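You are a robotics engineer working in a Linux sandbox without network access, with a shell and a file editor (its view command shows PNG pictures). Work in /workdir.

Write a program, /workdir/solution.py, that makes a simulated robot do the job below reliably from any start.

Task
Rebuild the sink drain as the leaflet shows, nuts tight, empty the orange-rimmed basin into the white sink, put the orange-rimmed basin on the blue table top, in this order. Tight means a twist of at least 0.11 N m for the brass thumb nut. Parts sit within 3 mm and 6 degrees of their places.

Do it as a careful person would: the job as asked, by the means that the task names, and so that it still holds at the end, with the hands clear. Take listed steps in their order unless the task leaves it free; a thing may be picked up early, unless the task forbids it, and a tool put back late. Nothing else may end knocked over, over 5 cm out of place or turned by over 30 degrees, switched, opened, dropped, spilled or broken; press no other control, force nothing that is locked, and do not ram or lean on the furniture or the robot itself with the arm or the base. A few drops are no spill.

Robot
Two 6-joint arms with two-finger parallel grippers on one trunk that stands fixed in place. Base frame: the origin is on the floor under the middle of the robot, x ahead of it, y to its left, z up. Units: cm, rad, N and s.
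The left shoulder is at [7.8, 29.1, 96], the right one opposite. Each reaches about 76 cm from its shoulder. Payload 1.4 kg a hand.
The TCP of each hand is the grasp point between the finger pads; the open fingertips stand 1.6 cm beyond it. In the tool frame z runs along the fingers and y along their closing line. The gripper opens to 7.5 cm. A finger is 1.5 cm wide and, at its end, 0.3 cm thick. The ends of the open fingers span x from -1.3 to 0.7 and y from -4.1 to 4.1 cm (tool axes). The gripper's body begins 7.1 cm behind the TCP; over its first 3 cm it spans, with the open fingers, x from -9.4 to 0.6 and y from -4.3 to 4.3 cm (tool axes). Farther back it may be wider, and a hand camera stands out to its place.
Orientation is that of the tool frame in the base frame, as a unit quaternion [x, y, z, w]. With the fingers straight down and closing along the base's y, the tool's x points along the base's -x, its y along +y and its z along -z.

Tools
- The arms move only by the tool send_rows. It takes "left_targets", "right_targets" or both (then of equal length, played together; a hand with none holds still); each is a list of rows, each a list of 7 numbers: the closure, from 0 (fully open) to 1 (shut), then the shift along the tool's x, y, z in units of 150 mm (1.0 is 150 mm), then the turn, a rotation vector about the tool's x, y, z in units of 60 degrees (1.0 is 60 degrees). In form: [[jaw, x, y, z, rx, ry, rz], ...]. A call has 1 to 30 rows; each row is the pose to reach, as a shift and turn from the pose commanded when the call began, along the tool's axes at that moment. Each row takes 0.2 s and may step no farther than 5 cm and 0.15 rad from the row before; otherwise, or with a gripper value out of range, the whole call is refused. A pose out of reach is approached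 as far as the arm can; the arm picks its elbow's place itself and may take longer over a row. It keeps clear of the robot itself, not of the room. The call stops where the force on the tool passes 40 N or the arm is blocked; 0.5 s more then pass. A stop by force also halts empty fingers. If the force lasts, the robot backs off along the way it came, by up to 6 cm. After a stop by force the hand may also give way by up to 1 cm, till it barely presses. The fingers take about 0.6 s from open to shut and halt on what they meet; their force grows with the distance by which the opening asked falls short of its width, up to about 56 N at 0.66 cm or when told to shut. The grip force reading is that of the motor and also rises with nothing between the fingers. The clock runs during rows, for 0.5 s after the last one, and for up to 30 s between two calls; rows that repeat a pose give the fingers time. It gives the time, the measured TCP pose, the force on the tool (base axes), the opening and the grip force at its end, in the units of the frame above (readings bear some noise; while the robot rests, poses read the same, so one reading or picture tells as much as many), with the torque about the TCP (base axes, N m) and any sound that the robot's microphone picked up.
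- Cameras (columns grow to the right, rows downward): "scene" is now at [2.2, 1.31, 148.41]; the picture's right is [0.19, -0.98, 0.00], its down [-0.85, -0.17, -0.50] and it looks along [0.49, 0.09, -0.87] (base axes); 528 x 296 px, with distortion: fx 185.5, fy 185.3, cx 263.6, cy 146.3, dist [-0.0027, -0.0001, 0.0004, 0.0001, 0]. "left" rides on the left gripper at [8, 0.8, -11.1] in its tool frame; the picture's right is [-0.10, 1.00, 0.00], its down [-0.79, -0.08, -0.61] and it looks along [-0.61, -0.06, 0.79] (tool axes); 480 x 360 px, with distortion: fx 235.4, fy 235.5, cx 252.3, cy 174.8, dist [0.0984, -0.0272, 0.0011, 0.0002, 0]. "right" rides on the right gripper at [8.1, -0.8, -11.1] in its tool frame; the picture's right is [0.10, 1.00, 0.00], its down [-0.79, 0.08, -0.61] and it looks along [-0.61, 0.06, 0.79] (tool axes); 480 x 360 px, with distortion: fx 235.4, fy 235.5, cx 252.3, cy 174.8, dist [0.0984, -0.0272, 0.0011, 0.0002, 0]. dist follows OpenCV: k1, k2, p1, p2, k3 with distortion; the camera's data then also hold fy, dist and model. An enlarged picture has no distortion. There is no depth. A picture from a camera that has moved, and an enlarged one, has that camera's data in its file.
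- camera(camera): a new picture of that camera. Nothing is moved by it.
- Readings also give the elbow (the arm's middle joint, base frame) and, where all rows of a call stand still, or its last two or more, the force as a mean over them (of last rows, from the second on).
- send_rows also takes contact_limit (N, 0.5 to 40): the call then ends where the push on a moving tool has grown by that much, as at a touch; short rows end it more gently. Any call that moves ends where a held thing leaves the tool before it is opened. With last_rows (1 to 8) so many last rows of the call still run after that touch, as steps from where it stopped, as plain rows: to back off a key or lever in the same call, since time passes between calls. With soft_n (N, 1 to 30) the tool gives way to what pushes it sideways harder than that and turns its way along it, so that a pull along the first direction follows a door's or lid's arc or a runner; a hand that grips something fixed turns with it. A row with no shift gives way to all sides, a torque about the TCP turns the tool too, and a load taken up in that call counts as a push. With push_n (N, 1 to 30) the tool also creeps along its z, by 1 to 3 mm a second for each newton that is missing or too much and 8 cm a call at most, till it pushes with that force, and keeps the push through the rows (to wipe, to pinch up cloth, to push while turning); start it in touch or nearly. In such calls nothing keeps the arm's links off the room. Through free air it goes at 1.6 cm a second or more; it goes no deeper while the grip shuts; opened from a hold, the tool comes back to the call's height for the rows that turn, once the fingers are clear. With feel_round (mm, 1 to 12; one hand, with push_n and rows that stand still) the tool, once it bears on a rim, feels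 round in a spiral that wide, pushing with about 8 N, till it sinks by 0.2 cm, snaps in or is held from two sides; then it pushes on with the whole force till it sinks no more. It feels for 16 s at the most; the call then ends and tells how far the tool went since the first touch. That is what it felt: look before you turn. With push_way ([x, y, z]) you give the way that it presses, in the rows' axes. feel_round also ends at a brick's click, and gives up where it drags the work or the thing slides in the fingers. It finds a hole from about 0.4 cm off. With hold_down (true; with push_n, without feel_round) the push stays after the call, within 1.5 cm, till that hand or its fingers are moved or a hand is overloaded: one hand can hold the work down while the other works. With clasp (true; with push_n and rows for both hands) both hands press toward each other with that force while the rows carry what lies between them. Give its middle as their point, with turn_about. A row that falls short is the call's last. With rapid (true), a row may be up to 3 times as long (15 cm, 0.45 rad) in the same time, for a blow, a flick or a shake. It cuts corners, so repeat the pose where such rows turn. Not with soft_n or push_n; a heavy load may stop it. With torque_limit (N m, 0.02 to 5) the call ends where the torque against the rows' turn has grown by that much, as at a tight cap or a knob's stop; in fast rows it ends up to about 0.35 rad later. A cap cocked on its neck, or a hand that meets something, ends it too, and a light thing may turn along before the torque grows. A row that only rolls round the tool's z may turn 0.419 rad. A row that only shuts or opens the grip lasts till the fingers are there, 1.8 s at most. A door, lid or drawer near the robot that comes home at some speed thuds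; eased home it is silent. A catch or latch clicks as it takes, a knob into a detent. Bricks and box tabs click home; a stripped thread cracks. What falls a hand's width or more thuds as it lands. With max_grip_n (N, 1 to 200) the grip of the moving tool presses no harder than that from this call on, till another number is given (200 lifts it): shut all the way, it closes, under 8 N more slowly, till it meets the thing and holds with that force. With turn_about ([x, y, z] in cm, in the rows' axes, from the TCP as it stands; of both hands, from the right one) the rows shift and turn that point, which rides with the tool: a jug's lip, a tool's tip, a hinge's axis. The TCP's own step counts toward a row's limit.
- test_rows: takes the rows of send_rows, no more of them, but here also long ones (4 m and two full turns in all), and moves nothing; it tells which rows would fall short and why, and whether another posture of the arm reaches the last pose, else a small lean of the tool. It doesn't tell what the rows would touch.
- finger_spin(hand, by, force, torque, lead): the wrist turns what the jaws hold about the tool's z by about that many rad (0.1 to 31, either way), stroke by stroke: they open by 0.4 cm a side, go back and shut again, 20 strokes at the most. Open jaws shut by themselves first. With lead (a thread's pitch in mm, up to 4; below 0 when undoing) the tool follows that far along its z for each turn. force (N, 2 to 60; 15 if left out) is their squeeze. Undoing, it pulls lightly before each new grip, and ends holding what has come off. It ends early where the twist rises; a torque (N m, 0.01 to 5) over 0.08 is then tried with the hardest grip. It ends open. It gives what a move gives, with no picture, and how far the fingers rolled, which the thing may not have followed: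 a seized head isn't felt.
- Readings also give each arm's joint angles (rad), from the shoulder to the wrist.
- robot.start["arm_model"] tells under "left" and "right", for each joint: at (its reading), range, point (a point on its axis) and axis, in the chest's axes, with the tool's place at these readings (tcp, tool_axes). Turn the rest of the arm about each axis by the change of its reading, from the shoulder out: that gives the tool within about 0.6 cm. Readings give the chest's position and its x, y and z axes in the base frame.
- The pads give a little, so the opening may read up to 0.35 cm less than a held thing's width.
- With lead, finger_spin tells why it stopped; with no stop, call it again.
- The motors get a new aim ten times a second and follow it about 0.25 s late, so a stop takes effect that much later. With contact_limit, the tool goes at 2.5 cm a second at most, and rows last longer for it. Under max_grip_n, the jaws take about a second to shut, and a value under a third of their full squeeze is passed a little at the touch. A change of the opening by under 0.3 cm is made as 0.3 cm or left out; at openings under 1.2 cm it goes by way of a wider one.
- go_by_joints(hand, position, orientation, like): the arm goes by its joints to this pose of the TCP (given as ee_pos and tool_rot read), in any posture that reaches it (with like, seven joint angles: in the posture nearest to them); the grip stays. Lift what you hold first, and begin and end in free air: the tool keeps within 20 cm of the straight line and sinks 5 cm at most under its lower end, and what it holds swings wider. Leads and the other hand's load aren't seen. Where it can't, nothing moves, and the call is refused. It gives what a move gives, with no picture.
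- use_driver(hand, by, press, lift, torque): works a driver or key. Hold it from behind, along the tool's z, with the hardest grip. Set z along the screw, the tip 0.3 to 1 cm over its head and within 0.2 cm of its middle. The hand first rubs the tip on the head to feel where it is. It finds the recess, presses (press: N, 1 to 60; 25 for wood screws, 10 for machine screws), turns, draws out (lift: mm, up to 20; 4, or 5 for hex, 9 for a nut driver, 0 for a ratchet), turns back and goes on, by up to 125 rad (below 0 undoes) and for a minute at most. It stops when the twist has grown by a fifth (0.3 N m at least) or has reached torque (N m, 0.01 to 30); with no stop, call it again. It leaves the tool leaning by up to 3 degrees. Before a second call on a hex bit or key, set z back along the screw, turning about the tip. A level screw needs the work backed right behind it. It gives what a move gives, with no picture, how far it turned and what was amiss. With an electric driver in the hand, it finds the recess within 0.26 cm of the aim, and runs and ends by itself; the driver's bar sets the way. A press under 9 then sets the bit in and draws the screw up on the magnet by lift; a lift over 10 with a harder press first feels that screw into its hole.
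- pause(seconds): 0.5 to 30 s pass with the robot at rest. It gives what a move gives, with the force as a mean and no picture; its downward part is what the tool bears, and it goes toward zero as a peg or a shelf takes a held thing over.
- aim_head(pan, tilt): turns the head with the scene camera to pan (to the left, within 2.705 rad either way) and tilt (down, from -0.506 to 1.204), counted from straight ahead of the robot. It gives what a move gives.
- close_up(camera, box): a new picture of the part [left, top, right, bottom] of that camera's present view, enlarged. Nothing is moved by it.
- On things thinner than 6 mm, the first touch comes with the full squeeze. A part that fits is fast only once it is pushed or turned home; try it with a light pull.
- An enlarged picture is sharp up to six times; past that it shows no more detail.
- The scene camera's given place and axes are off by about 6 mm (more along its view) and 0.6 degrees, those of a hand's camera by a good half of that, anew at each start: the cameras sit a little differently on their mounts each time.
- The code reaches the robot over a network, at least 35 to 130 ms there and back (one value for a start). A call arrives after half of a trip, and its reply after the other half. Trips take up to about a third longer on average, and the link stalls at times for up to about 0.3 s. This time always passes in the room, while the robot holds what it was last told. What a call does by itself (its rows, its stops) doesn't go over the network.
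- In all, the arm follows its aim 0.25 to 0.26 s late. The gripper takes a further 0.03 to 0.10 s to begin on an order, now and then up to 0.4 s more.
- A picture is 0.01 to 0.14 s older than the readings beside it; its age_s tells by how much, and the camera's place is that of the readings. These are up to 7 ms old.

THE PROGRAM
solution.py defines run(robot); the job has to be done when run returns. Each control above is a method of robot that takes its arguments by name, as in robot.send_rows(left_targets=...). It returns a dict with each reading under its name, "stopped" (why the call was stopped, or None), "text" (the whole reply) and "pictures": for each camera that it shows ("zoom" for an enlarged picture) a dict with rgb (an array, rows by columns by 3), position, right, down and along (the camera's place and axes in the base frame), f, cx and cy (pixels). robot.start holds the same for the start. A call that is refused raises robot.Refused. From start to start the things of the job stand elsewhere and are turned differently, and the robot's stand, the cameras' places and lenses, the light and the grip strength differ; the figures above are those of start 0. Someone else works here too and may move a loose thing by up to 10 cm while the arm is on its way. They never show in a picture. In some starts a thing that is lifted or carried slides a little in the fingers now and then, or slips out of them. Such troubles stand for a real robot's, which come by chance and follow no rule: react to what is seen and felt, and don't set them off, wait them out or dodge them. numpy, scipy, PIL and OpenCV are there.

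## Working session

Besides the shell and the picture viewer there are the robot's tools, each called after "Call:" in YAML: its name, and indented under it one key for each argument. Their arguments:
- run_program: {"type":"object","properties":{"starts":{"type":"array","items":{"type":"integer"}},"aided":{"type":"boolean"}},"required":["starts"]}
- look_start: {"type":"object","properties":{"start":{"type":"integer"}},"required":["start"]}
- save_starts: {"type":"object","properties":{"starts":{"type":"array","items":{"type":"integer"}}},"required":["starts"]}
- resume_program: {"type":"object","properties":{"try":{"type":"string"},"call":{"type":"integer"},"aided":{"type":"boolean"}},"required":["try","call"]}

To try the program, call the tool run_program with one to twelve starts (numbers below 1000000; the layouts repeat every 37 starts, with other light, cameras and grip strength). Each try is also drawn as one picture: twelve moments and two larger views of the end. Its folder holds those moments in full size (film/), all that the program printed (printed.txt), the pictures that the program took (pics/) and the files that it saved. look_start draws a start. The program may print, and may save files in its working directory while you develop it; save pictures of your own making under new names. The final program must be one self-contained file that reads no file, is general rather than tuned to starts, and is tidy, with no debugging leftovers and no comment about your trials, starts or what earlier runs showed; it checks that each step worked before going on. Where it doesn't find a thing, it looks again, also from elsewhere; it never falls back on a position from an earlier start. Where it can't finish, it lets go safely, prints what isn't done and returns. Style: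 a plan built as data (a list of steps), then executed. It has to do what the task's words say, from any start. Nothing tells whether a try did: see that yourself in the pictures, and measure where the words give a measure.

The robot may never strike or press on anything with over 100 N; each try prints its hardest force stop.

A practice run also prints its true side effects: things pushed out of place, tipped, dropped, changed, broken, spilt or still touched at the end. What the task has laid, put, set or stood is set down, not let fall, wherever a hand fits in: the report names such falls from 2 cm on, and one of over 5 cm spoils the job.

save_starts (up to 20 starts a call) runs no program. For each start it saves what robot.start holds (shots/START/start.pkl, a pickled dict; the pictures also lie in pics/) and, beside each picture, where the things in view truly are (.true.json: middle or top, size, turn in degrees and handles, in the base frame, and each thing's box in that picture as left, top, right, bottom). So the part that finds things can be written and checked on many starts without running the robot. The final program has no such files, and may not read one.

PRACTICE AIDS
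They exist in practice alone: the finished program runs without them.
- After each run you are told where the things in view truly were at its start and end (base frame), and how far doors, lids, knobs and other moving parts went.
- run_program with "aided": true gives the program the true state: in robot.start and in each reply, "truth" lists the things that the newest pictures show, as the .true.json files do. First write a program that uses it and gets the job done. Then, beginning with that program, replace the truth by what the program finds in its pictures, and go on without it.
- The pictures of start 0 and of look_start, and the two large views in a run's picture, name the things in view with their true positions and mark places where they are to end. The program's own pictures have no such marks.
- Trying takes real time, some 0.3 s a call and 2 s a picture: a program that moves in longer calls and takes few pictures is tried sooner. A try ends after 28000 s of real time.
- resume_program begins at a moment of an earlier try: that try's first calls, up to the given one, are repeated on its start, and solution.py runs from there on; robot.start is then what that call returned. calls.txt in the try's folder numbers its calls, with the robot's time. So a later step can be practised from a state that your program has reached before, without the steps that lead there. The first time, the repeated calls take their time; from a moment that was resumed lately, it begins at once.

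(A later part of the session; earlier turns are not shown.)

```bash
cd /workdir/dev && cat src/a_base.py
```

```text
"""Rebuild a sink drain from its loose parts, then empty a basin into the sink.

Lengths are in cm and angles in rad, in the robot's base frame.  The arms do not stand where they
are read to, so each is first calibrated on the drain with its own camera, and every grip and fit
is aimed by matching the known circles of the parts to the edges in that camera's pictures.
"""
from dataclasses import dataclass
from functools import lru_cache

import cv2
import numpy as np
from scipy.optimize import least_squares
from scipy.spatial import ConvexHull
from scipy.spatial.transform import Rotation

# ------------------------------------------------------------------ the workplace

TABLE_Z = 74.0
RIM_Z = 74.4
FLOOR_Z = 67.0                          # of the sink, level with the drain's flange
SINK_INNER = np.array([19.3, 15.2])     # half sizes about the drain
SINK_OUTER = np.array([21.3, 17.2])
TABLE_FRONT, TABLE_BACK, TABLE_SIDE = 24.0, 45.0, 64.0      # the top's edges, from the drain
TAP = np.array([15.0, -6.0, 27.0])      # the spout's end, from the drain
FLANGE_RADIUS = 5.6
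BORE = [(4.82, 0.0), (3.05, -0.6), (2.6, -2.85)]        # radius and height of the drain's steps
CUP_MOUTH = (1.76, -3.7)                # the same of the seated trap cup's rim
MIDDLE = np.zeros(3)                    # places in the drain, from its middle
STUDS = np.array([[0.0, 3.9, 0.0], [0.0, -3.9, 0.0]])
STUD_TOP = 1.05
BALL_RADIUS = 1.08
BASIN_RADIUS, BASIN_HEIGHT = 16.0, 11.6
UP = np.array([0.0, 0.0, 1.0])


@dataclass(frozen=True)
class Part:
    """A part's size, how it is gripped and where it belongs.  Heights are those of its foot."""
    radius: float
    height: float
    entry: float        # over the sink's floor, where it begins to go in
    seat: float         # over the sink's floor, in the finished drain
    drop: float         # how far above its seat it may be let go, where the fingers get no deeper
    ends: float         # how far above its foot the fingers end
    touch: float        # how far above their ends they touch it
    free_gap: float
    grip_gap: float     # wider than the free gap for a part that is gripped from inside
    back: float = 0.0   # how far it is gripped from the fingers' middle toward their lower corner
    press: float = 0.0  # how much lower the fingers are sent, so that they bear on the ground

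    @property
    def hollow(self):
        return self.grip_gap > self.free_gap


PARTS = {
    "cup": Part(2.25, 4.0, -0.3, -7.7, 1.5, 3.0, 1.0, 0.6, 2.45),
    "ball": Part(1.1, 2.2, -0.3, -7.3, 4.3, 0.85, 0.25, 3.6, 1.6),
    "ring": Part(2.9, 0.8, -0.3, -2.85, 0.8, 0.36, 0.44, 1.6, 4.3, press=0.35),
    "funnel": Part(2.9, 3.4, -0.3, -4.75, 2.4, 3.0, 0.2, 6.6, 5.3, back=0.25),
    "sieve": Part(2.9, 1.5, -0.3, -2.35, 0.4, 0.75, 0.75, 0.6, 2.8),
    "grate": Part(4.7, 2.2, STUD_TOP, -0.5, 0.2, 1.0, 0.5, 3.0, 0.6),
    "nut": Part(0.9, 1.4, STUD_TOP, 0.3, 0.2, 0.6, 0.35, 3.2, 1.15),
}


class Trouble(Exception):
    """A step did not work out."""


# ------------------------------------------------------------------ geometry

def rot_x(a):
    c, s = np.cos(a), np.sin(a)
    return np.array([[1, 0, 0], [0, c, -s], [0, s, c]])


def rot_y(a):
    c, s = np.cos(a), np.sin(a)
    return np.array([[c, 0, s], [0, 1, 0], [-s, 0, c]])


def rot_z(a):
    c, s = np.cos(a), np.sin(a)
    return np.array([[c, -s, 0], [s, c, 0], [0, 0, 1]])


def turn(vector):
    return cv2.Rodrigues(np.asarray(vector, float))[0]


def turn_of(matrix):
    return Rotation.from_matrix(matrix).as_rotvec()


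def norm(v):
    return float(np.linalg.norm(v))


def unit(v):
    return np.asarray(v, float) / np.linalg.norm(v, axis=-1, keepdims=True)


def wrap(angle, period=2 * np.pi):
    return (angle + period / 2) % period - period / 2


def ramp(x, zero, one):
    return np.clip((x - zero) / (one - zero), 0, 1)


def swing(a, b):
    """The smallest rotation that takes direction a to direction b."""
    axis = np.cross(a, b)
    return turn(axis / max(norm(axis), 1e-12) * np.arctan2(norm(axis), a @ b))


def circle(radius, z=0.0, n=48):
    a = np.arange(n) * 2 * np.pi / n
    return np.c_[radius * np.cos(a), radius * np.sin(a), np.full(n, z)]


def drum(place, radius, height):
    """Points round the foot and the top of an upright cylinder."""
    return place + np.vstack([circle(radius, 0, 12), circle(radius, height, 12)])


def level_distance(points, place):
    return np.linalg.norm((np.asarray(points) - place)[..., :2], axis=-1)


class Pose:
    """A place p and axes R."""

    def __init__(self, p=(0, 0, 0), R=None):
        self.p = np.array(p, float)
        self.R = np.eye(3) if R is None else np.array(R, float)

    def __matmul__(self, other):
        return Pose(self.p + self.R @ other.p, self.R @ other.R)

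    def __call__(self, points):
        return np.asarray(points, float) @ self.R.T + self.p

    def inverse(self):
        return Pose(-self.R.T @ self.p, self.R.T)

    def shifted(self, by):
        return Pose(self.p + by, self.R)

    def turned(self, R, about):
        return Pose(about + R @ (self.p - about), R @ self.R)

    def steps_to(self, other, length, angle):
        """Even steps to another pose, none longer or turning more than given."""
        shift, rotation = other.p - self.p, turn_of(other.R @ self.R.T)
        count = int(max(norm(shift) / length, norm(rotation) / angle)) + 1
        return [Pose(self.p + shift * k / count, turn(rotation * k / count) @ self.R) for k in range(1, count)] + [other]

    @property
    def axis(self):
        return self.R[:, 2]

    @property
    def tilt(self):
        return float(np.arccos(np.clip(self.R[2, 2], -1, 1)))

    @property
    def yaw(self):
        return float(np.arctan2(self.R[1, 0], self.R[0, 0]))

    def with_yaw(self, yaw):
        return Pose(self.p, swing(UP, self.axis) @ rot_z(yaw))


# ------------------------------------------------------------------ kinematics

SIDE = {"left": 1, "right": -1}
JOINT_LOW = np.array([-2.583, -1.536, 0.035, -1.536, 0.035, -2.059])
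JOINT_HIGH = np.array([3.019, 2.059, 3.054, 1.536, 3.107, 2.059])
JOINT_GIVE = np.array([1 / 80] * 3 + [1 / 10] * 3)      # rad for each N m
SHOULDER_OUT = 2.0
UPPER_ARM = 26.4
FOREARM = np.array([24.5, 0.0, 6.0])
WRIST_LINK = 7.4
WRIST_TO_TCP = np.array([-4.4, 0.0, -16.63])
FINGERS_DOWN = np.diag([-1.0, 1.0, -1.0])
STRAIGHT_ELBOW = np.arctan2(FOREARM[2], FOREARM[0])


def arm_root(side):
    return np.array([6.0, 30.0 * side, 96.0])


def chain(side, q):
    """The joints' places and axes, and the tool's pose, at joint angles q."""
    R = rot_z(-side * q[0])
    points = [arm_root(side)]
    points.append(points[-1] + SHOULDER_OUT * R[:, 0])
    points.append(points[-1] + R @ rot_y(q[1]) @ (UPPER_ARM * UP))
    points.append(points[-1] + R @ rot_y(q[1] + q[2] - np.pi / 2) @ FOREARM)
    axes = [-side * UP, R[:, 1], R[:, 1], R[:, 1]]
    R = R @ rot_y(q[1] + q[2] + q[3] - np.pi)
    points += [points[-1] - WRIST_LINK * R[:, 2]] * 2
    axes.append(side * R[:, 0])
    R = R @ rot_x(side * (q[4] - np.pi / 2))
    axes.append(side * R[:, 2])
    R = R @ rot_z(side * q[5])
    return np.array(points), np.array(axes), Pose(points[-1] + R @ WRIST_TO_TCP, R @ FINGERS_DOWN)


def wrist_points(side, q):
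    """The middles of the wrist's motors."""
    points, axes, _ = chain(side, q)
    return np.array([points[3], points[4], points[4] + 5.0 * side * axes[4]])


def forward(side, q):
    return chain(side, q)[2]


def inverse(side, pose):
    """The joint angles that give the tool this pose, or None."""
    R = pose.R @ FINGERS_DOWN
    wrist = pose.p - R @ WRIST_TO_TCP - arm_root(side)
    heading = np.arctan2(wrist[1], wrist[0])
    R = rot_z(-heading) @ R
    pitch, roll, spin = np.arctan2(R[0, 2], R[2, 2]), np.arcsin(np.clip(-R[1, 2], -1, 1)), np.arctan2(R[1, 0], R[1, 1])
    out = np.hypot(wrist[0], wrist[1]) - SHOULDER_OUT + WRIST_LINK * np.sin(pitch)
    up = wrist[2] + WRIST_LINK * np.cos(pitch)
    fore = norm(FOREARM)
    cosine = (out ** 2 + up ** 2 - UPPER_ARM ** 2 - fore ** 2) / (2 * UPPER_ARM * fore)
    if abs(cosine) > 1:
        return None
    bend = np.arccos(cosine)
    shoulder = np.arctan2(out, up) - np.arctan2(fore * np.sin(bend), UPPER_ARM + fore * cosine)
    elbow = bend + STRAIGHT_ELBOW
    return np.array([-side * heading, shoulder, elbow, pitch + np.pi - shoulder - elbow,
                     side * roll + np.pi / 2, side * spin])


def joint_room(q):
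    """How far the joints are from their ends and the elbow from being straight."""
    if q is None:
        return -1.0
    return float(min((q - JOINT_LOW).min(), (JOINT_HIGH - q).min(), 0.5 * (q[2] - STRAIGHT_ELBOW - 0.15)))


def weight_moments(side, q):
    """Roughly what the arm's own weight loads each joint with, in N m."""
    points, axes, tool = chain(side, q)
    places = np.array([points[1], (points[1] + points[2]) / 2, (points[2] + points[3]) / 2, points[3], points[4],
                       (2 * points[4] + tool.p) / 3])
    masses = np.array([0.0, 1.4, 1.0, 0.45, 0.4, 0.8])
    beyond = np.cumsum(masses[::-1])[::-1]
    lever = np.cumsum((masses[:, None] * places)[::-1], 0)[::-1] - beyond[:, None] * points
    return 0.098 * (lever[:, 0] * axes[:, 1] - lever[:, 1] * axes[:, 0])


def hand_axes(heading, lean):
    """Fingers down, closing across the heading, their tips leaning along it."""
    return rot_z(heading) @ rot_y(-lean) @ FINGERS_DOWN


def heading_of(pose):
    return float(np.arctan2(-pose.R[0, 1], pose.R[1, 1]))


# ------------------------------------------------------------------ the gripper's shape

FULL_GAP = 7.5
TIP = np.array([0.0, 0.0, 1.6])         # middle of the fingers' ends, in the tool frame
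FINGER_SECTIONS = [(1.6, -0.65, 0.7, 0.3), (0.1, -2.05, 0.71, 0.5), (-0.9, -2.95, 0.72, 0.72),
                   (-3.4, -5.3, 0.78, 1.6), (-6.7, -9.5, 0.85, 2.4)]        # z, x from, x to, thickness


def finger_corners(gap, which):
    return np.array([[x, which * (gap / 2 + t), z] for z, x0, x1, thick in FINGER_SECTIONS
                     for x in (x0, x1) for t in (0, thick)])


@lru_cache(None)
def hand_solids(gap):
    """The fingers and the gripper's body as convex solids: rows of planes, in the tool frame."""
    body = [[x, y, z] for x in (-9.6, 0.9) for y in (-6.5, 6.5) for z in (-6.7, -16.0)]
    solids = [np.array(body)]
    for which in (-1, 1):
        corners = finger_corners(gap, which)
        solids += [corners[:12], corners[8:]]
    return [ConvexHull(s).equations for s in solids]


def hidden_by(solids, eye, points):
    """Which points are hidden from the eye by one of the convex solids."""
    hidden = np.zeros(len(points), bool)
    for planes in solids:
        start = planes[:, :3] @ eye + planes[:, 3] - 0.04
        slope = (points - eye) @ planes[:, :3].T
        reach = -start / np.where(np.abs(slope) < 1e-9, 1e-9, slope)
        enter = np.where(slope < 0, reach, -np.inf).max(1)
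        leave = np.where(slope >= 0, reach, np.inf).min(1)
        hidden |= (enter < leave) & (enter < 1) & (leave > 0)
    return hidden


def drum_solid(pose, radius, height):
    return ConvexHull(pose(drum(0.0, radius, height))).equations


@lru_cache(None)
def finger_points(gap):
    """Points along the fingers' edges, in the tool frame."""
    points = []
    for which in (-1, 1):
        corners = finger_corners(gap, which).reshape(-1, 4, 3)
        points += [a + share * (b - a) for a, b in zip(corners, corners[1:]) for share in (0, 0.2, 0.4, 0.6, 0.8)]
    return np.vstack(points)


BODY_POINTS = np.array([[x, y, z] for x in (-9.6, -4.4, 0.9) for y in (-6.5, -3, 0, 3, 6.5) for z in (-6.7, -9.5)]
                       + [[8 + x, y, z - 11.1] for x, z in ((1.5, 0), (-1.5, 0), (0, 1.4)) for y in (-2.1, 0, 2.1)])
HAND_POINTS = np.vstack([finger_points(4.0)[::3], BODY_POINTS])
CHEST = np.array([16.2, 43.1, 85.7])    # front, side and top of the beam that carries the arms


def body_clearance(pose):
    """How far the hand keeps from the robot's chest and shoulders."""
    points = pose(HAND_POINTS)
    shoulder = arm_root(np.sign(pose.p[1]))
    return float(min((np.abs(points) - CHEST).max(1).min(),
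                     np.maximum(level_distance(points, shoulder) - 5.5, points[:, 2] - 101.0).min()))


def past_chest(eye, point):
    """How far a point lies beyond what the chest hides from an eye."""
    if eye[0] > CHEST[0] or abs(eye[1] + point[1]) / 2 > CHEST[1] + 3:
        return 9.0
    return float(point[0] - CHEST[0] - (CHEST[0] - eye[0]) * (CHEST[2] - point[2]) / max(eye[2] - CHEST[2], 0.5))


def finger_middle(lean, height):
    """How far the middle of a leaning finger lies ahead of its end, at a height above that end."""
    c, s = np.cos(lean), np.sin(lean)
    back = -(0.7 + s * height) / c
    front = 0.65 * c + (0.93 * c - s) * max(0.0, height - 0.65 * s) / (c + 0.93 * s)
    return (back + front) / 2


def grip_pose(kind, heading, lean):
    """The tool's pose on an upright part, from that part's foot."""
    part = PARTS[kind]
    ends = max(part.ends + 2.4 * max(0.0, part.touch - 0.5) * max(0.0, -lean), 0.12 + 0.7 * abs(np.sin(lean)))
    ahead = -finger_middle(lean, max(0.1, part.touch + part.ends - ends))
    return Pose(ahead * rot_z(heading)[:, 0] + ends * UP, hand_axes(heading, lean)) @ Pose(-TIP - (part.back, 0, 0))
```

```bash
cd /workdir/dev && cat src/e_parts.py | head -300
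```

```text
# ------------------------------------------------------------------ choosing grips

LEANS = np.r_[-0.35, -0.25, -0.15, np.arange(-0.05, 0.71, 0.05)]
TURNS = np.arange(-1.6, 1.61, 0.2)      # of the hand's heading, from the line of the arm
NEVER = 1000.0


def shown(hand, kind, pose, foot):
    """How far a part lies beyond what the chest hides from the hand's camera at a pose."""
    return past_chest(pose(hand.mount.p), foot) - PARTS[kind].radius


def strain(site, hand, kind, pose, foot):
    """How awkward it is to have the hand at this pose on a part; NEVER if it cannot be there."""
    room = hand.room(pose)
    if room > 0.02:
        room = min(room, hand.room(pose.shifted(UP * (PARTS[kind].height + 2.5))))
    if room <= 0.02:
        return NEVER
    gap = max(PARTS[kind].free_gap, PARTS[kind].grip_gap)
    clear = min(site.clearance(pose, gap, but=foot), site.wrist_clearance(hand, pose))
    if clear < -0.1:
        return NEVER
    eye = pose(hand.mount.p) + UP
    sight = foot + np.linspace(0.15, 0.8, 8)[:, None] * (eye - foot)
    turned = wrap(heading_of(pose) - hand.bearing(foot))
    again = sum(ramp(abs(wrap(heading_of(pose) - heading_of(past))), 0.8, 0.0)
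                for past in hand.failed if level_distance(past.p, foot) < 6.0)
    return float(1.5 * ramp(room, 0.25, 0.02) ** 2 + 2.0 * ramp(clear, 2.0, -0.1) ** 2 + 0.15 * turned ** 2 + again
                 + 0.6 * ramp(site.off_parts(sight, but=foot), 1.5, -0.5) + ramp(shown(hand, kind, pose, foot), 2.5, 1.5))


def at_studs(site, pose, gap):
    """How awkward it is to have the fingers so near to the drain's studs."""
    return 3.0 * ramp(site.bore_clearance(pose, gap)[1], 0.6, -0.2)


def holding(held, foot, heading):
    """The hand's pose that has a held part upright at a place."""
    R = swing(FINGERS_DOWN @ held.axis, UP) @ FINGERS_DOWN
    R = rot_z(heading - heading_of(Pose(R=R))) @ R
    return Pose(foot - R @ held.p, R)


def headings_at(hand, kind, held, foot, keyed):
    """The headings that a part may be set down with; the grate's holes must meet the studs."""
    if not (keyed and kind == "grate"):
        return hand.bearing(foot) + TURNS
    turned = wrap(np.pi / 2 - (holding(held, foot, 0.0) @ held).yaw - hand.bearing(foot), np.pi)
    return hand.bearing(foot) + np.array([turned, turned - np.copysign(np.pi, turned)])


def way_in(site, hand, kind, held, target):
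    """The best way to put a part in as it is held: its strain, the heading, and the height to let go at."""
    part, best = PARTS[kind], (NEVER, 0.0, 0.0)
    gap = part.grip_gap - 0.45 if part.hollow else 2.4 if kind == "ball" else part.free_gap
    level, least = holding(held, target, hand.bearing(target)), 0.3 if kind == "funnel" else -0.05
    drop = next((d for d in np.arange(0.1, part.drop + 0.01, 0.1)
                 if site.bore_clearance(level.shifted(UP * (part.seat + d)), gap)[0] > least), None)
    if drop is None:
        return best
    drop = max(drop, 3.0) if kind == "ball" else drop
    for heading in headings_at(hand, kind, held, target, True):
        pose = holding(held, target + UP * (part.seat + drop), heading)
        cost = strain(site, hand, kind, pose, target) + 0.3 * drop
        if cost < best[0] and hand.room(pose.shifted(UP * (3.5 - part.seat - drop))) > 0.02:
            best = min(best, (cost + at_studs(site, pose, gap), heading, part.seat + drop))
    return best


def ball_holds(held):
    """A ball is the same at any lean of the fingers."""
    centre = held(BALL_RADIUS * UP)
    return [Pose(centre, hand_axes(0.0, lean).T) @ Pose(-BALL_RADIUS * UP) for lean in LEANS[4:]]


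def best_grip(site, hand, kind, place, target=None):
    """The best grip on a part, with which it can be put in if a target is given: its strain, heading and lean."""
    best = (NEVER, 0.0, 0.0)
    for lean in sorted(LEANS, key=lambda lean: abs(lean - 0.35)):
        awkward, onward = 4.0 * (lean - 0.35) ** 2, None
        for heading in hand.bearing(place.p) + TURNS:
            pose = place.with_yaw(0.0) @ grip_pose(kind, heading, lean)
            cost = awkward + strain(site, hand, kind, pose, place.p)
            if cost < best[0] and level_distance(place.p, site.drain) < 7.0:
                cost += at_studs(site, pose, PARTS[kind].free_gap)
            if cost < best[0] and target is not None and kind != "ball":
                if onward is None or kind == "grate":
                    onward = way_in(site, hand, kind, pose.inverse() @ place, target)[0]
                cost += onward
            best = min(best, (cost, heading, lean))
    return best


def best_hand(site, kind, place, target=None):
    """The hand that grips a part best, and that grip; None if neither can."""
    grips = [(best_grip(site, hand, kind, place, target), hand) for hand in site.hands.values()]
    grip, hand = min(grips, key=lambda choice: choice[0][0])
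    return (hand, grip) if grip[0] < NEVER else None


# ------------------------------------------------------------------ taking a part

def askew(site, kind, foot):
    """Whether a part lies down in the bore, where the fingers can get into it."""
    return PARTS[kind].hollow and level_distance(foot, site.drain) < 1.5 and foot[2] < FLOOR_Z - 0.8


def sight_part(site, hand, kind, place, spread):
    """The pose of a part that stands near a place, from the hand's camera; None if it is not there."""
    part = PARTS[kind]
    if askew(site, kind, place.p):
        return Pose(sight_drain(site, hand, hand.look(drum(site.drain, 6.0, 1.5)), site.drain) + (part.seat + 0.3) * UP)
    view = hand.look(drum(place.p, part.radius + 0.5 + 3 * spread, part.height))
    guess = place
    if spread > 0.5:
        places = grid(place.p[:2] - 10, place.p[:2] + 10, place.p[2], 0.2)
        foot, score = best_patch(places, patch_scores(view, kind, places) * (level_distance(places, place.p) < 3.5))
        guess = Pose(foot, place.R) if score > 0.4 else place
    fits = (fit(view, kind, guess, min(spread, most), tilt) for most, tilt in ((0.5, 0.03), (1.0, 0.03), (0.5, 0.2)))
    found = next((one for one in fits if one.good(0.45 if kind in ("ring", "ball") else 0.6)), None)
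    if found is None:
        return None
    if kind != "grate":
        return found.pose
    holes = find_holes(view, found.pose)
    return None if holes is None else found.pose.with_yaw(holes)


def sight_held(hand, view):
    """Bring up to date how the part sits in the hand.  True if the picture shows it."""
    still, slid = (fit(view, hand.load, view.tool @ hand.held, spread, 1e-3 if hand.load == "ball" else tilt)
                   for spread, tilt in ((0.08, 0.012), (0.5, 0.15)))
    found = slid if slid.support > still.support + 0.15 else still
    if found.good(0.4):
        holes = find_holes(view, found.pose) if hand.load == "grate" else None
        hand.held = view.tool.inverse() @ (found.pose if holes is None else found.pose.with_yaw(holes))
    return found.good(0.4)


def across(hand, point):
    """The direction in which the arm's first joint moves a point outward."""
    return hand.side * rot_z(hand.bearing(point))[:, 1]


def come_over(site, kind, index, target):
    """Choose a hand and a grip, and bring that hand over a loose part.  Gives them and the part's pose."""
    part, place = PARTS[kind], Pose(site.loose[index][1])
    for _ in range(3):
        choice = best_hand(site, kind, place, target) or best_hand(site, kind, place)
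        if choice is None:
            raise Trouble("no hand can grip the %s" % kind)
        hand, (_, heading, lean) = choice
        hand.ask_gap(part.free_gap)
        pose = place.with_yaw(0.0) @ grip_pose(kind, heading, lean)
        pose = site.raised(hand, pose.shifted(across(hand, place.p)), max(place.p[2] + part.height, FLOOR_Z) + 3.2)
        while shown(hand, kind, pose, place.p) < 2.5:
            pose = pose.shifted([0.4, 0.0, 0.2])
        site.travel(hand, pose)
        seen = sight_part(site, hand, kind, place, 1.0)
        if seen is None:
            raise Trouble("the %s is not where it was seen" % kind)
        site.loose[index] = (kind, seen.p)
        pose = seen.with_yaw(0.0) @ grip_pose(kind, heading, lean)
        cost = strain(site, hand, kind, pose, seen.p)
        if kind == "grate" and abs(wrap(seen.yaw - place.yaw, np.pi)) > 0.1 or cost >= NEVER:
            place = Pose(seen.p, rot_z(seen.yaw))
            continue
        return hand, heading, lean, seen
    raise Trouble("no grip on the %s was found" % kind)


def take(site, kind, index, target):
    """Grip a loose part and lift it.  Gives the hand that has it."""
    part = PARTS[kind]
    hand, heading, lean, place = come_over(site, kind, index, target)

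    def grip():
        level = Pose(place.p) if place.tilt < 0.08 else place.with_yaw(0.0)
        return level @ grip_pose(kind, heading, lean)

    top = max(part.height, FLOOR_Z - place.p[2]) - part.ends
    for height, slant in ((2.2, 0.6), (1.4, 0.35), (0.8, 0.15), (0.3, 0.0)):
        hand.creep(grip().shifted(UP * (top + height) + slant * across(hand, place.p)))
        if height == 0.8 and shown(hand, kind, hand.goal, place.p) > 1.5:
            place = sight_part(site, hand, kind, place, 0.3)
            if place is None:
                raise Trouble("the %s is not where it was seen" % kind)
    for height in np.linspace(top + 0.3, -part.press, int((top + 2 * part.press) / 0.8) + 2)[1:]:
        miss = hand.creep(grip().shifted(UP * height), gain=(0.5, 0.5, 0.3))
    if miss[2] < -0.4 - part.press and not askew(site, kind, place.p):
        raise Trouble("the fingers did not get down to the %s" % kind)
    hand.load, hand.held = kind, hand.pose().inverse() @ place
    hand.held.p[1] = -0.5 * part.height * hand.held.axis[1]
    hand.set_gap(part.grip_gap, max_grip_n=200)
    if not hand.holds():
        raise Trouble("the fingers missed the %s" % kind)
    del site.loose[index]
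    lift = max(2.0, FLOOR_Z + 2.0 - place.p[2]) * UP
    hand.move(grip().shifted(lift), 4.0, rest=1)
    if not hand.holds():
        raise Trouble("the %s slipped out of the fingers" % kind)
    sight_held(hand, hand.look(drum(place.p + lift - 0.4 * UP, part.radius + 1.2, part.height)))
    return hand


def free_part(hand):
    """Loosen the fingers, higher up if something is in their way, and pull them off a part that clings to one."""
    part, gaps = PARTS[hand.load], [PARTS[hand.load].free_gap]
    if hand.load == "ball":     # slowly, lest it be flicked away; in the cup the fingers shut again behind it
        gaps = [1.95, 2.35, 1.2 if hand.goal(TIP)[2] < FLOOR_Z - 1.0 else part.free_gap]
    for _ in range(3):
        goal, before = hand.goal, hand.pose()(TIP)
        for gap in gaps:
            hand.set_gap(gap)
        drawn = (hand.pose()(TIP) - before) @ goal.R[:, 1]
        if part.hollow and abs(drawn) > 0.45:
            hand.follow([goal.shifted(-np.copysign(3.0, drawn) * goal.R[:, 1]), goal], 4.0)
        if not hand.holds():
            return
        hand.set_gap(part.grip_gap)
        hand.creep(goal.shifted(0.5 * UP))
    raise Trouble("the fingers do not come free of the %s" % hand.load)


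def let_go(site, hand, height):
    """Free the part and draw the fingers up to a height."""
    if hand.load is not None:
        free_part(hand)
    hand.load = None
    site.rise(hand, height)


def set_aside(site, hand, target=None):
    """Stand the held part on the sink's floor, where it can be gripped anew for putting it in."""
    kind, part = hand.load, PARTS[hand.load]
    choices = []
    for angle in np.radians([180, 150, 210, 120, 240, 90, 270, 65]):
        foot = site.drain + (FLANGE_RADIUS + 1.6 + part.radius) * rot_z(angle)[:, 0]
        body = drum(foot, part.radius, part.height)
        if min(site.off_furniture(body), site.off_parts(body) - 1.5) > 1.0:
            cost, heading = min((strain(site, hand, kind, holding(hand.held, foot, h), foot), h)
                                for h in headings_at(hand, kind, hand.held, foot, False))
            if cost < NEVER:
                yaw = (holding(hand.held, foot, heading) @ hand.held).yaw
                onward = best_hand(site, kind, Pose(foot, rot_z(yaw)), target) if target is not None else None
                choices.append((cost + (20.0 if onward is None else onward[1][0]), heading, foot))
    if not choices:
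        raise Trouble("there is no place to set the %s down" % kind)
    _, heading, foot = min(choices, key=lambda choice: choice[0])
    site.travel(hand, holding(hand.held, foot + 2.2 * UP + 0.6 * across(hand, foot), heading))
    sight_held(hand, hand.look(drum(foot + 2.2 * UP, part.radius + 1.8, part.height)))
    for height, slant, gain in ((1.4, 0.3, 0.5), (0.7, 0.1, 0.5), (0.25, 0.0, 0.3), (-0.15, 0.0, 0.0)):
        hand.creep(holding(hand.held, foot + height * UP + slant * across(hand, foot), heading), hand.held.p, gain)
    let_go(site, hand, FLOOR_Z + part.height + 3.0)
    site.loose.append((kind, foot))


# ------------------------------------------------------------------ putting a part in

def sight_drain(site, hand, view, drain):
    """Where the drain is for this picture, the arm's small errors being different in each posture."""
    solids = [] if hand.load is None else [
        drum_solid(view.tool @ hand.held, PARTS[hand.load].radius + 0.1, PARTS[hand.load].height * (hand.load != "grate") + 0.4)]
    found = fit(view, "flange", Pose(drain), 0.3, 0.01, lambda points: ~hidden_by(solids, view.camera.p, points))
    return found.pose.p if found.good(0.5, 0.3) and norm(found.pose.p - site.drain) < 1.2 else drain


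# where a part that is caught on its way in is tried next: shifts from its place, x along the hand's heading
ASIDES = np.vstack([np.zeros(3), circle(0.27, n=6)[[3, 0, 4, 1, 2, 5]], circle(0.5, n=8)[[4, 0, 6, 2, 5, 1, 3, 7]]])


def lower_to(hand, pose_at, height, last):
    """Lower the held part from one height to another.  Gives the height at which it is caught before that, or None."""
    kind = hand.load
    while height > last + 0.01:
        height = max(last, height - (0.5 if height > PARTS[kind].entry - 0.4 else 1.0))
        miss = hand.creep(pose_at(height), hand.held.p, (0.5, 0.5, 0.3))
        if not hand.holds():
            raise Trouble("the %s slipped out of the fingers" % kind)
        if miss[2] < -0.45:
            return height - miss[2] if height - miss[2] > last + 0.6 or kind == "nut" else None
    return None


def lower_in(site, hand, offset, heading, last):
    """Bring the held part over its place and down to a height; where it is caught, lift it and try a little aside."""
    kind, part, drain, aside = hand.load, PARTS[hand.load], site.drain, ASIDES[0]

    def pose_at(height, slant=0.0):
        turned = min(headings_at(hand, kind, hand.held, drain, True), key=lambda h: abs(h - heading))
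        foot = drain + offset + rot_z(heading) @ aside + height * UP + slant * across(hand, drain)
        return holding(hand.held, foot, turned if kind == "grate" else heading)

    start, seen = max(part.entry, STUD_TOP - 0.6), False
    site.travel(hand, pose_at(start + 3.0, 1.0))
    for height, slant in ((2.3, 0.75), (1.7, 0.55), (1.2, 0.35), (0.8, 0.18), (0.45, 0.0)):
        hand.creep(pose_at(start + height, slant), hand.held.p)
```

```bash
cd /workdir/dev && cat src/e_parts.py | tail -n +301
```

```text
        if height in (1.7, 0.8):
            view = hand.look(np.vstack([drum(drain, 6.0, 0.0), drum(drain + offset + UP * (start + height), part.radius, part.height)]))
            seen |= sight_held(hand, view)
            drain = sight_drain(site, hand, view, drain)
    if not seen:
        raise Trouble("the %s is not seen in the fingers" % kind)
    caught = lower_to(hand, pose_at, start + 0.45, last)
    for aside in ASIDES[1:]:
        if caught is None:
            break
        hand.move(pose_at(caught + 1.6), 4.0)
        for height in (1.0, 0.6, 0.25):
            hand.creep(pose_at(caught + height), hand.held.p)
        caught = lower_to(hand, pose_at, caught + 0.25, last)
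    if caught is not None:
        site.rise(hand, pose_at(start + 2.0)(TIP)[2])
        raise Trouble("the %s does not go in" % kind)
    if kind == "ball":
        for gain in (0.6, 0.6, 0.0):
            hand.creep(pose_at(last), hand.held.p, (gain, gain, 0.0))


def in_sight(drain, steps, eye, points):
    """Which points the drain's steps do not hide."""
    seen = np.ones(len(points), bool)
    for radius, z in steps:
        share = (drain[2] + z - points[:, 2:]) / (eye[2] - points[:, 2:])
        seen &= (share[:, 0] <= 0) | (level_distance(points + share * (eye - points), drain) < radius - 0.05)
    return seen


def ball_in_cup(view, drain):
    """How far the ball lies from the drain's axis, by where the picture has its orange disc; None if nowhere."""
    middle = drain + (PARTS["ball"].seat + BALL_RADIUS) * UP
    places = grid(middle[:2] - 0.9, middle[:2] + 0.9, middle[2], 0.04).reshape(-1, 1, 3)
    out = BALL_RADIUS * circle(1.0, n=36) @ swing(UP, unit(view.camera.p - middle)).T
    seen = in_sight(drain, BORE + [CUP_MOUTH], view.camera.p, (places + out).reshape(-1, 3)).reshape(len(places), -1)
    inner, outer = (ramp(hue(view.colours(view.pixels(places + share * out)))[0], -0.3, 0.5) for share in (0.82, 1.07))
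    scores = ((inner - outer) * seen).sum(1) / np.maximum(seen.sum(1), 18)
    weights = np.clip(scores - 0.9 * scores.max(), 0, None)
    return weights @ places[:, 0] / weights.sum() - middle if scores.max() > 0.28 else None


def sight_in_drain(site, hand, kind, offset):
    """A part's pose from its seat, if the hand's camera shows it in or on the drain; else None."""
    part = PARTS[kind]
    view = hand.look(drum(site.drain, 7.0, 1.5))
    drain = sight_drain(site, hand, view, site.drain)
    seat = drain + offset + part.seat * UP

    def fitted(foot, spread, tilt):
        return fit(view, kind, Pose(foot), spread, tilt, lambda points: in_sight(drain, BORE, view.camera.p, points))

    if kind == "ball":
        off = ball_in_cup(view, drain)
        if off is not None:
            return Pose(off)
    else:
        found = fitted(seat, 0.2, 0.04)
        if found.good(0.6, 0.15):
            return found.pose.shifted(-seat)
    places = grid(drain[:2] - 13, drain[:2] + 13, FLOOR_Z, 0.2)
    allowed = (level_distance(places, drain) < 7.5) & (level_distance(places, drain - offset) > 2.0)
    guesses = [seat + height * UP for height in np.linspace(0.6, part.entry - part.seat + 0.3, 3)]
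    guesses.append(best_patch(places, patch_scores(view, kind, places) * allowed)[0])
    found = max((fitted(foot, 0.6, 0.25) for foot in guesses), key=lambda one: one.support * (one.seen > 0.3))
    return found.pose.shifted(-seat) if found.good() else None


def is_seated(kind, off):
    """Whether a pose from a part's seat is as near as a picture can tell."""
    return (off is not None and off.tilt < 0.09 and -0.25 - 0.5 * (kind == "nut") < off.p[2] < 0.65
            and level_distance(off.p, 0.0) < (1.0 if kind == "ball" else 0.5))


def look_into_drain(site, kind, offset):
    """A part's pose from its seat, seen from another side too if need be; None if it is not there."""
    seat, off = site.drain + offset + PARTS[kind].seat * UP, None
    if kind == "ball":
        return sight_in_drain(site, site.go_above(seat), kind, offset)
    hand = site.hands["left" if seat[1] > 0 else "right"]
    for way in ((0.0, 1.0, 23.0), (0.6 * hand.side, 0.95, 23.0)):
        if not is_seated(kind, off) and site.go_to_see(hand, seat, *way):
            off = sight_in_drain(site, hand, kind, offset) or off
    return off


def seat_held(site, hand, offset, regrip):
    """Put the held part in and check how it sits, or set it aside for another grip."""
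    kind, target = hand.load, site.drain + offset
    holds = ball_holds(hand.held) if kind == "ball" else [hand.held]
    (cost, heading, last), held = min(((way_in(site, hand, kind, h, target), h) for h in holds), key=lambda way: way[0])
    if cost >= NEVER or regrip:
        set_aside(site, hand, target)
        raise Trouble("the %s needs another grip" % kind)
    hand.held = held
    lower_in(site, hand, offset, heading, last)
    let_go(site, hand, FLOOR_Z + 6.0)
    if kind != "ball" and not is_seated(kind, sight_in_drain(site, hand, kind, offset)):
        if PARTS[kind].hollow:      # in case it has come up on a finger
            hand.load = kind
            hand.set_gap(PARTS[kind].grip_gap)
        raise Trouble("the %s is not seated" % kind)


def take_up(site, kind, offset, doubt):
    """Get a part into a hand, and give that hand; None if the part, being in doubt, is found to be seated."""
    site.survey()
    off = look_into_drain(site, kind, offset) if doubt and site.misses(kind) else None
    if is_seated(kind, off):
        return None
    if off is not None:
        site.loose.append((kind, site.drain + offset + PARTS[kind].seat * UP + off.p))
    if not any(other == kind for other, _ in site.loose):
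        site.search(kind)
    choices = [(level_distance(foot, site.drain), k) for k, (other, foot) in enumerate(site.loose) if other == kind]
    if not choices:
        raise Trouble("the %s was not found" % kind)
    index = min(choices)[1]
    if askew(site, kind, site.loose[index][1]):
        set_aside(site, take(site, kind, index, None), site.drain + offset)
        index = len(site.loose) - 1
    return take(site, kind, index, site.drain + offset)


def put_in(site, kind, offset=MIDDLE, finish=None):
    """Fetch a part, seat it at an offset from the drain's middle, and finish the work on it; try again where that fails."""
    hand, tries = None, 0
    for one in site.hands.values():
        one.failed = []
    for failures in range(7):
        try:
            if hand is None:
                hand, tries = take_up(site, kind, offset, failures > 0), 0
            if hand is not None:
                tries += 1
                seat_held(site, hand, offset, tries > 2)
            if finish is not None:
                finish(site, offset)
            return site.fitted.append(kind)
        except Trouble:
            if failures == 6:
                raise
            hand = None
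            for one in site.hands.values():
                one.failed.append(one.goal)
                if one.holds():
                    hand = one
                else:
                    let_go(site, one, one.goal(TIP)[2] + 2.0 * (one.goal(TIP)[2] < 82))


# ------------------------------------------------------------------ centring the ball

def on_ball(drain, heading, aside, height=0.0):
    """The shut fingers' pose on the ball's top, swung about the bore's mouth so that their ends move aside."""
    top = PARTS["ball"].seat + 2 * BALL_RADIUS + 0.3
    pose = Pose(drain + top * UP + 0.1 * rot_z(heading)[:, 0], hand_axes(heading, 0.35)) @ Pose(-TIP)
    return pose.turned(turn(np.cross(aside, UP) / -top), drain).shifted(height * UP)


def roll_ball(site, off):
    """Roll the ball to the cup's middle under the fingers' ends, which must go twice as far."""
    drain, way = site.drain, -unit(off)
    begin, end = -way * min(norm(off), 0.55), way * min(max(norm(off), 2 * norm(off) - 0.55), 0.6)

    def cost(hand, heading):
        return (max(strain(site, hand, "ball", on_ball(drain, heading, aside, height), drain)
                    for aside, height in ((begin, 0.0), (end, 0.0), (begin, 5.0)))
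                + at_studs(site, on_ball(drain, heading, begin), 0.0) + 0.01 * norm(hand.goal.p - drain))

    hand, heading = min(((hand, heading) for hand in site.hands.values() for heading in hand.bearing(drain) + TURNS),
                        key=lambda choice: cost(*choice))
    if cost(hand, heading) >= NEVER:
        raise Trouble("no hand reaches the ball in the cup")
    hand.ask_gap(0.0)
    site.travel(hand, on_ball(drain, heading, begin, 7.6).shifted(0.8 * across(hand, drain)))
    for height, slant in ((6.8, 0.55), (6.0, 0.35), (5.0, 0.15), (4.0, 0), (3.0, 0), (2.0, 0), (1.2, 0), (0.55, 0)):
        hand.creep(on_ball(drain, heading, begin, height).shifted(slant * across(hand, drain)))
        if height == 6.0:
            drain = sight_drain(site, hand, hand.look(drum(drain, 6.0, 1.5)), drain)
    for aside in [begin] * 2 + list(np.linspace(begin, end, int(norm(end - begin) / 0.25) + 2)) + [end]:
        height = hand.pose()(TIP)[2] - on_ball(drain, heading, aside)(TIP)[2]
        hand.creep(on_ball(drain, heading, aside, max(height - 0.22, -0.6)), gain=(0.3, 0.3, 0.0))
    for lift in (0.3, 0.9):
        hand.creep(on_ball(drain, heading, end, height + lift), gain=(0.3, 0.3, 0.0))
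    site.rise(hand, FLOOR_Z + 4.0)


def centre_ball(site, offset):
    """The ball rolls about in the cup as it lands: see where it lies, and roll it to the middle."""
    for tries_left in range(5, -1, -1):
        off = look_into_drain(site, "ball", offset)
        if not is_seated("ball", off):
            raise Trouble("the ball is not seen in the cup")
        if norm(off.p) < (0.2 if tries_left > 1 else 0.27):
            return
        if tries_left:
            roll_ball(site, off.p)
    print("The ball lies in the cup, but %.0f mm off its middle." % (10 * norm(off.p)))


# ------------------------------------------------------------------ tightening a nut

PITCH = 0.08
NUT_GRIP = 26.0         # N; the fingers then slip on the nut long before its thread can strip
NUT_TORQUE = 0.2        # N m


def best_stroke(site, foot):
    """The hand, lean and headings of the widest clockwise stroke about a stud."""
    best = (0.0,)
    for hand in site.hands.values():
        for lean in (0.3, 0.22, 0.38, 0.14, 0.46):
            run = []
            for heading in hand.bearing(foot) + np.arange(1.4, -1.41, -0.1):
                pose = grip_pose("nut", heading, lean).shifted(foot)
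                free = hand.room(pose) > 0.08 and site.clearance(pose, 3.2) > 1.2
                run = run + [heading] if free else []
                merit = 0.1 * len(run) - 2 * abs(lean - 0.3) + 0.3 * (hand.name == "left")
                if len(run) > 5 and merit > best[0]:
                    best = (merit, hand, lean, run)
    if len(best) == 1:
        raise Trouble("no hand can turn the nut")
    return best[1:]


def run_down(hand, pose_at, headings):
    """Turn the nut between the fingers, stroke by stroke, till it twice resists the given torque."""
    turned, stops = 0.0, 0
    while stops < 2:
        if turned > 2 * np.pi * 12:
            raise Trouble("the nut does not get tight")
        poses = [pose_at(heading, -min(0.5, PITCH * turned / (2 * np.pi))) for heading in headings]
        hand.ask_gap(PARTS["nut"].free_gap)
        back = [pose for pose, heading in zip(poses, headings) if heading > heading_of(hand.goal)][::-1]
        hand.follow([hand.goal] + (back or poses[:1]), 12.0)
        hand.creep(poses[0])
        hand.ask_gap(0.0)
        whole = hand.follow(poses, 12.0, max_grip_n=NUT_GRIP, torque_limit=NUT_TORQUE)
        if not 1.3 < hand.gap < 2.0:
            raise Trouble("the nut is not between the fingers")
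        turned += headings[0] - heading_of(hand.pose())
        stops = 0 if whole else stops + 1


def tighten(site, offset):
    """Bring a hand down over the nut on a stud, and turn it tight."""
    part, drain = PARTS["nut"], site.drain
    hand, lean, headings = best_stroke(site, drain + offset - 0.3 * UP)
    middle = headings[len(headings) // 2]

    def pose_at(heading, height, slant=0.0):
        return grip_pose("nut", heading, lean).shifted(drain + offset + UP * (part.seat + height) + slant * across(hand, drain))

    hand.ask_gap(part.free_gap)
    site.travel(hand, pose_at(middle, 3.4, 0.8))
    for height, slant in ((2.5, 0.5), (1.8, 0.25), (1.2, 0.1), (0.6, 0.0), (0.0, 0.0)):
        miss = hand.creep(pose_at(middle, height, slant))
        if height == 1.8:
            drain = sight_drain(site, hand, hand.look(drum(drain, 6.0, 1.5)), drain)
    try:
        if miss[2] < -0.6:
            raise Trouble("the fingers did not get down to the nut")
        run_down(hand, pose_at, headings)
    finally:
        hand.set_gap(part.free_gap, max_grip_n=200)
        site.rise(hand, FLOOR_Z + 6.0)
```

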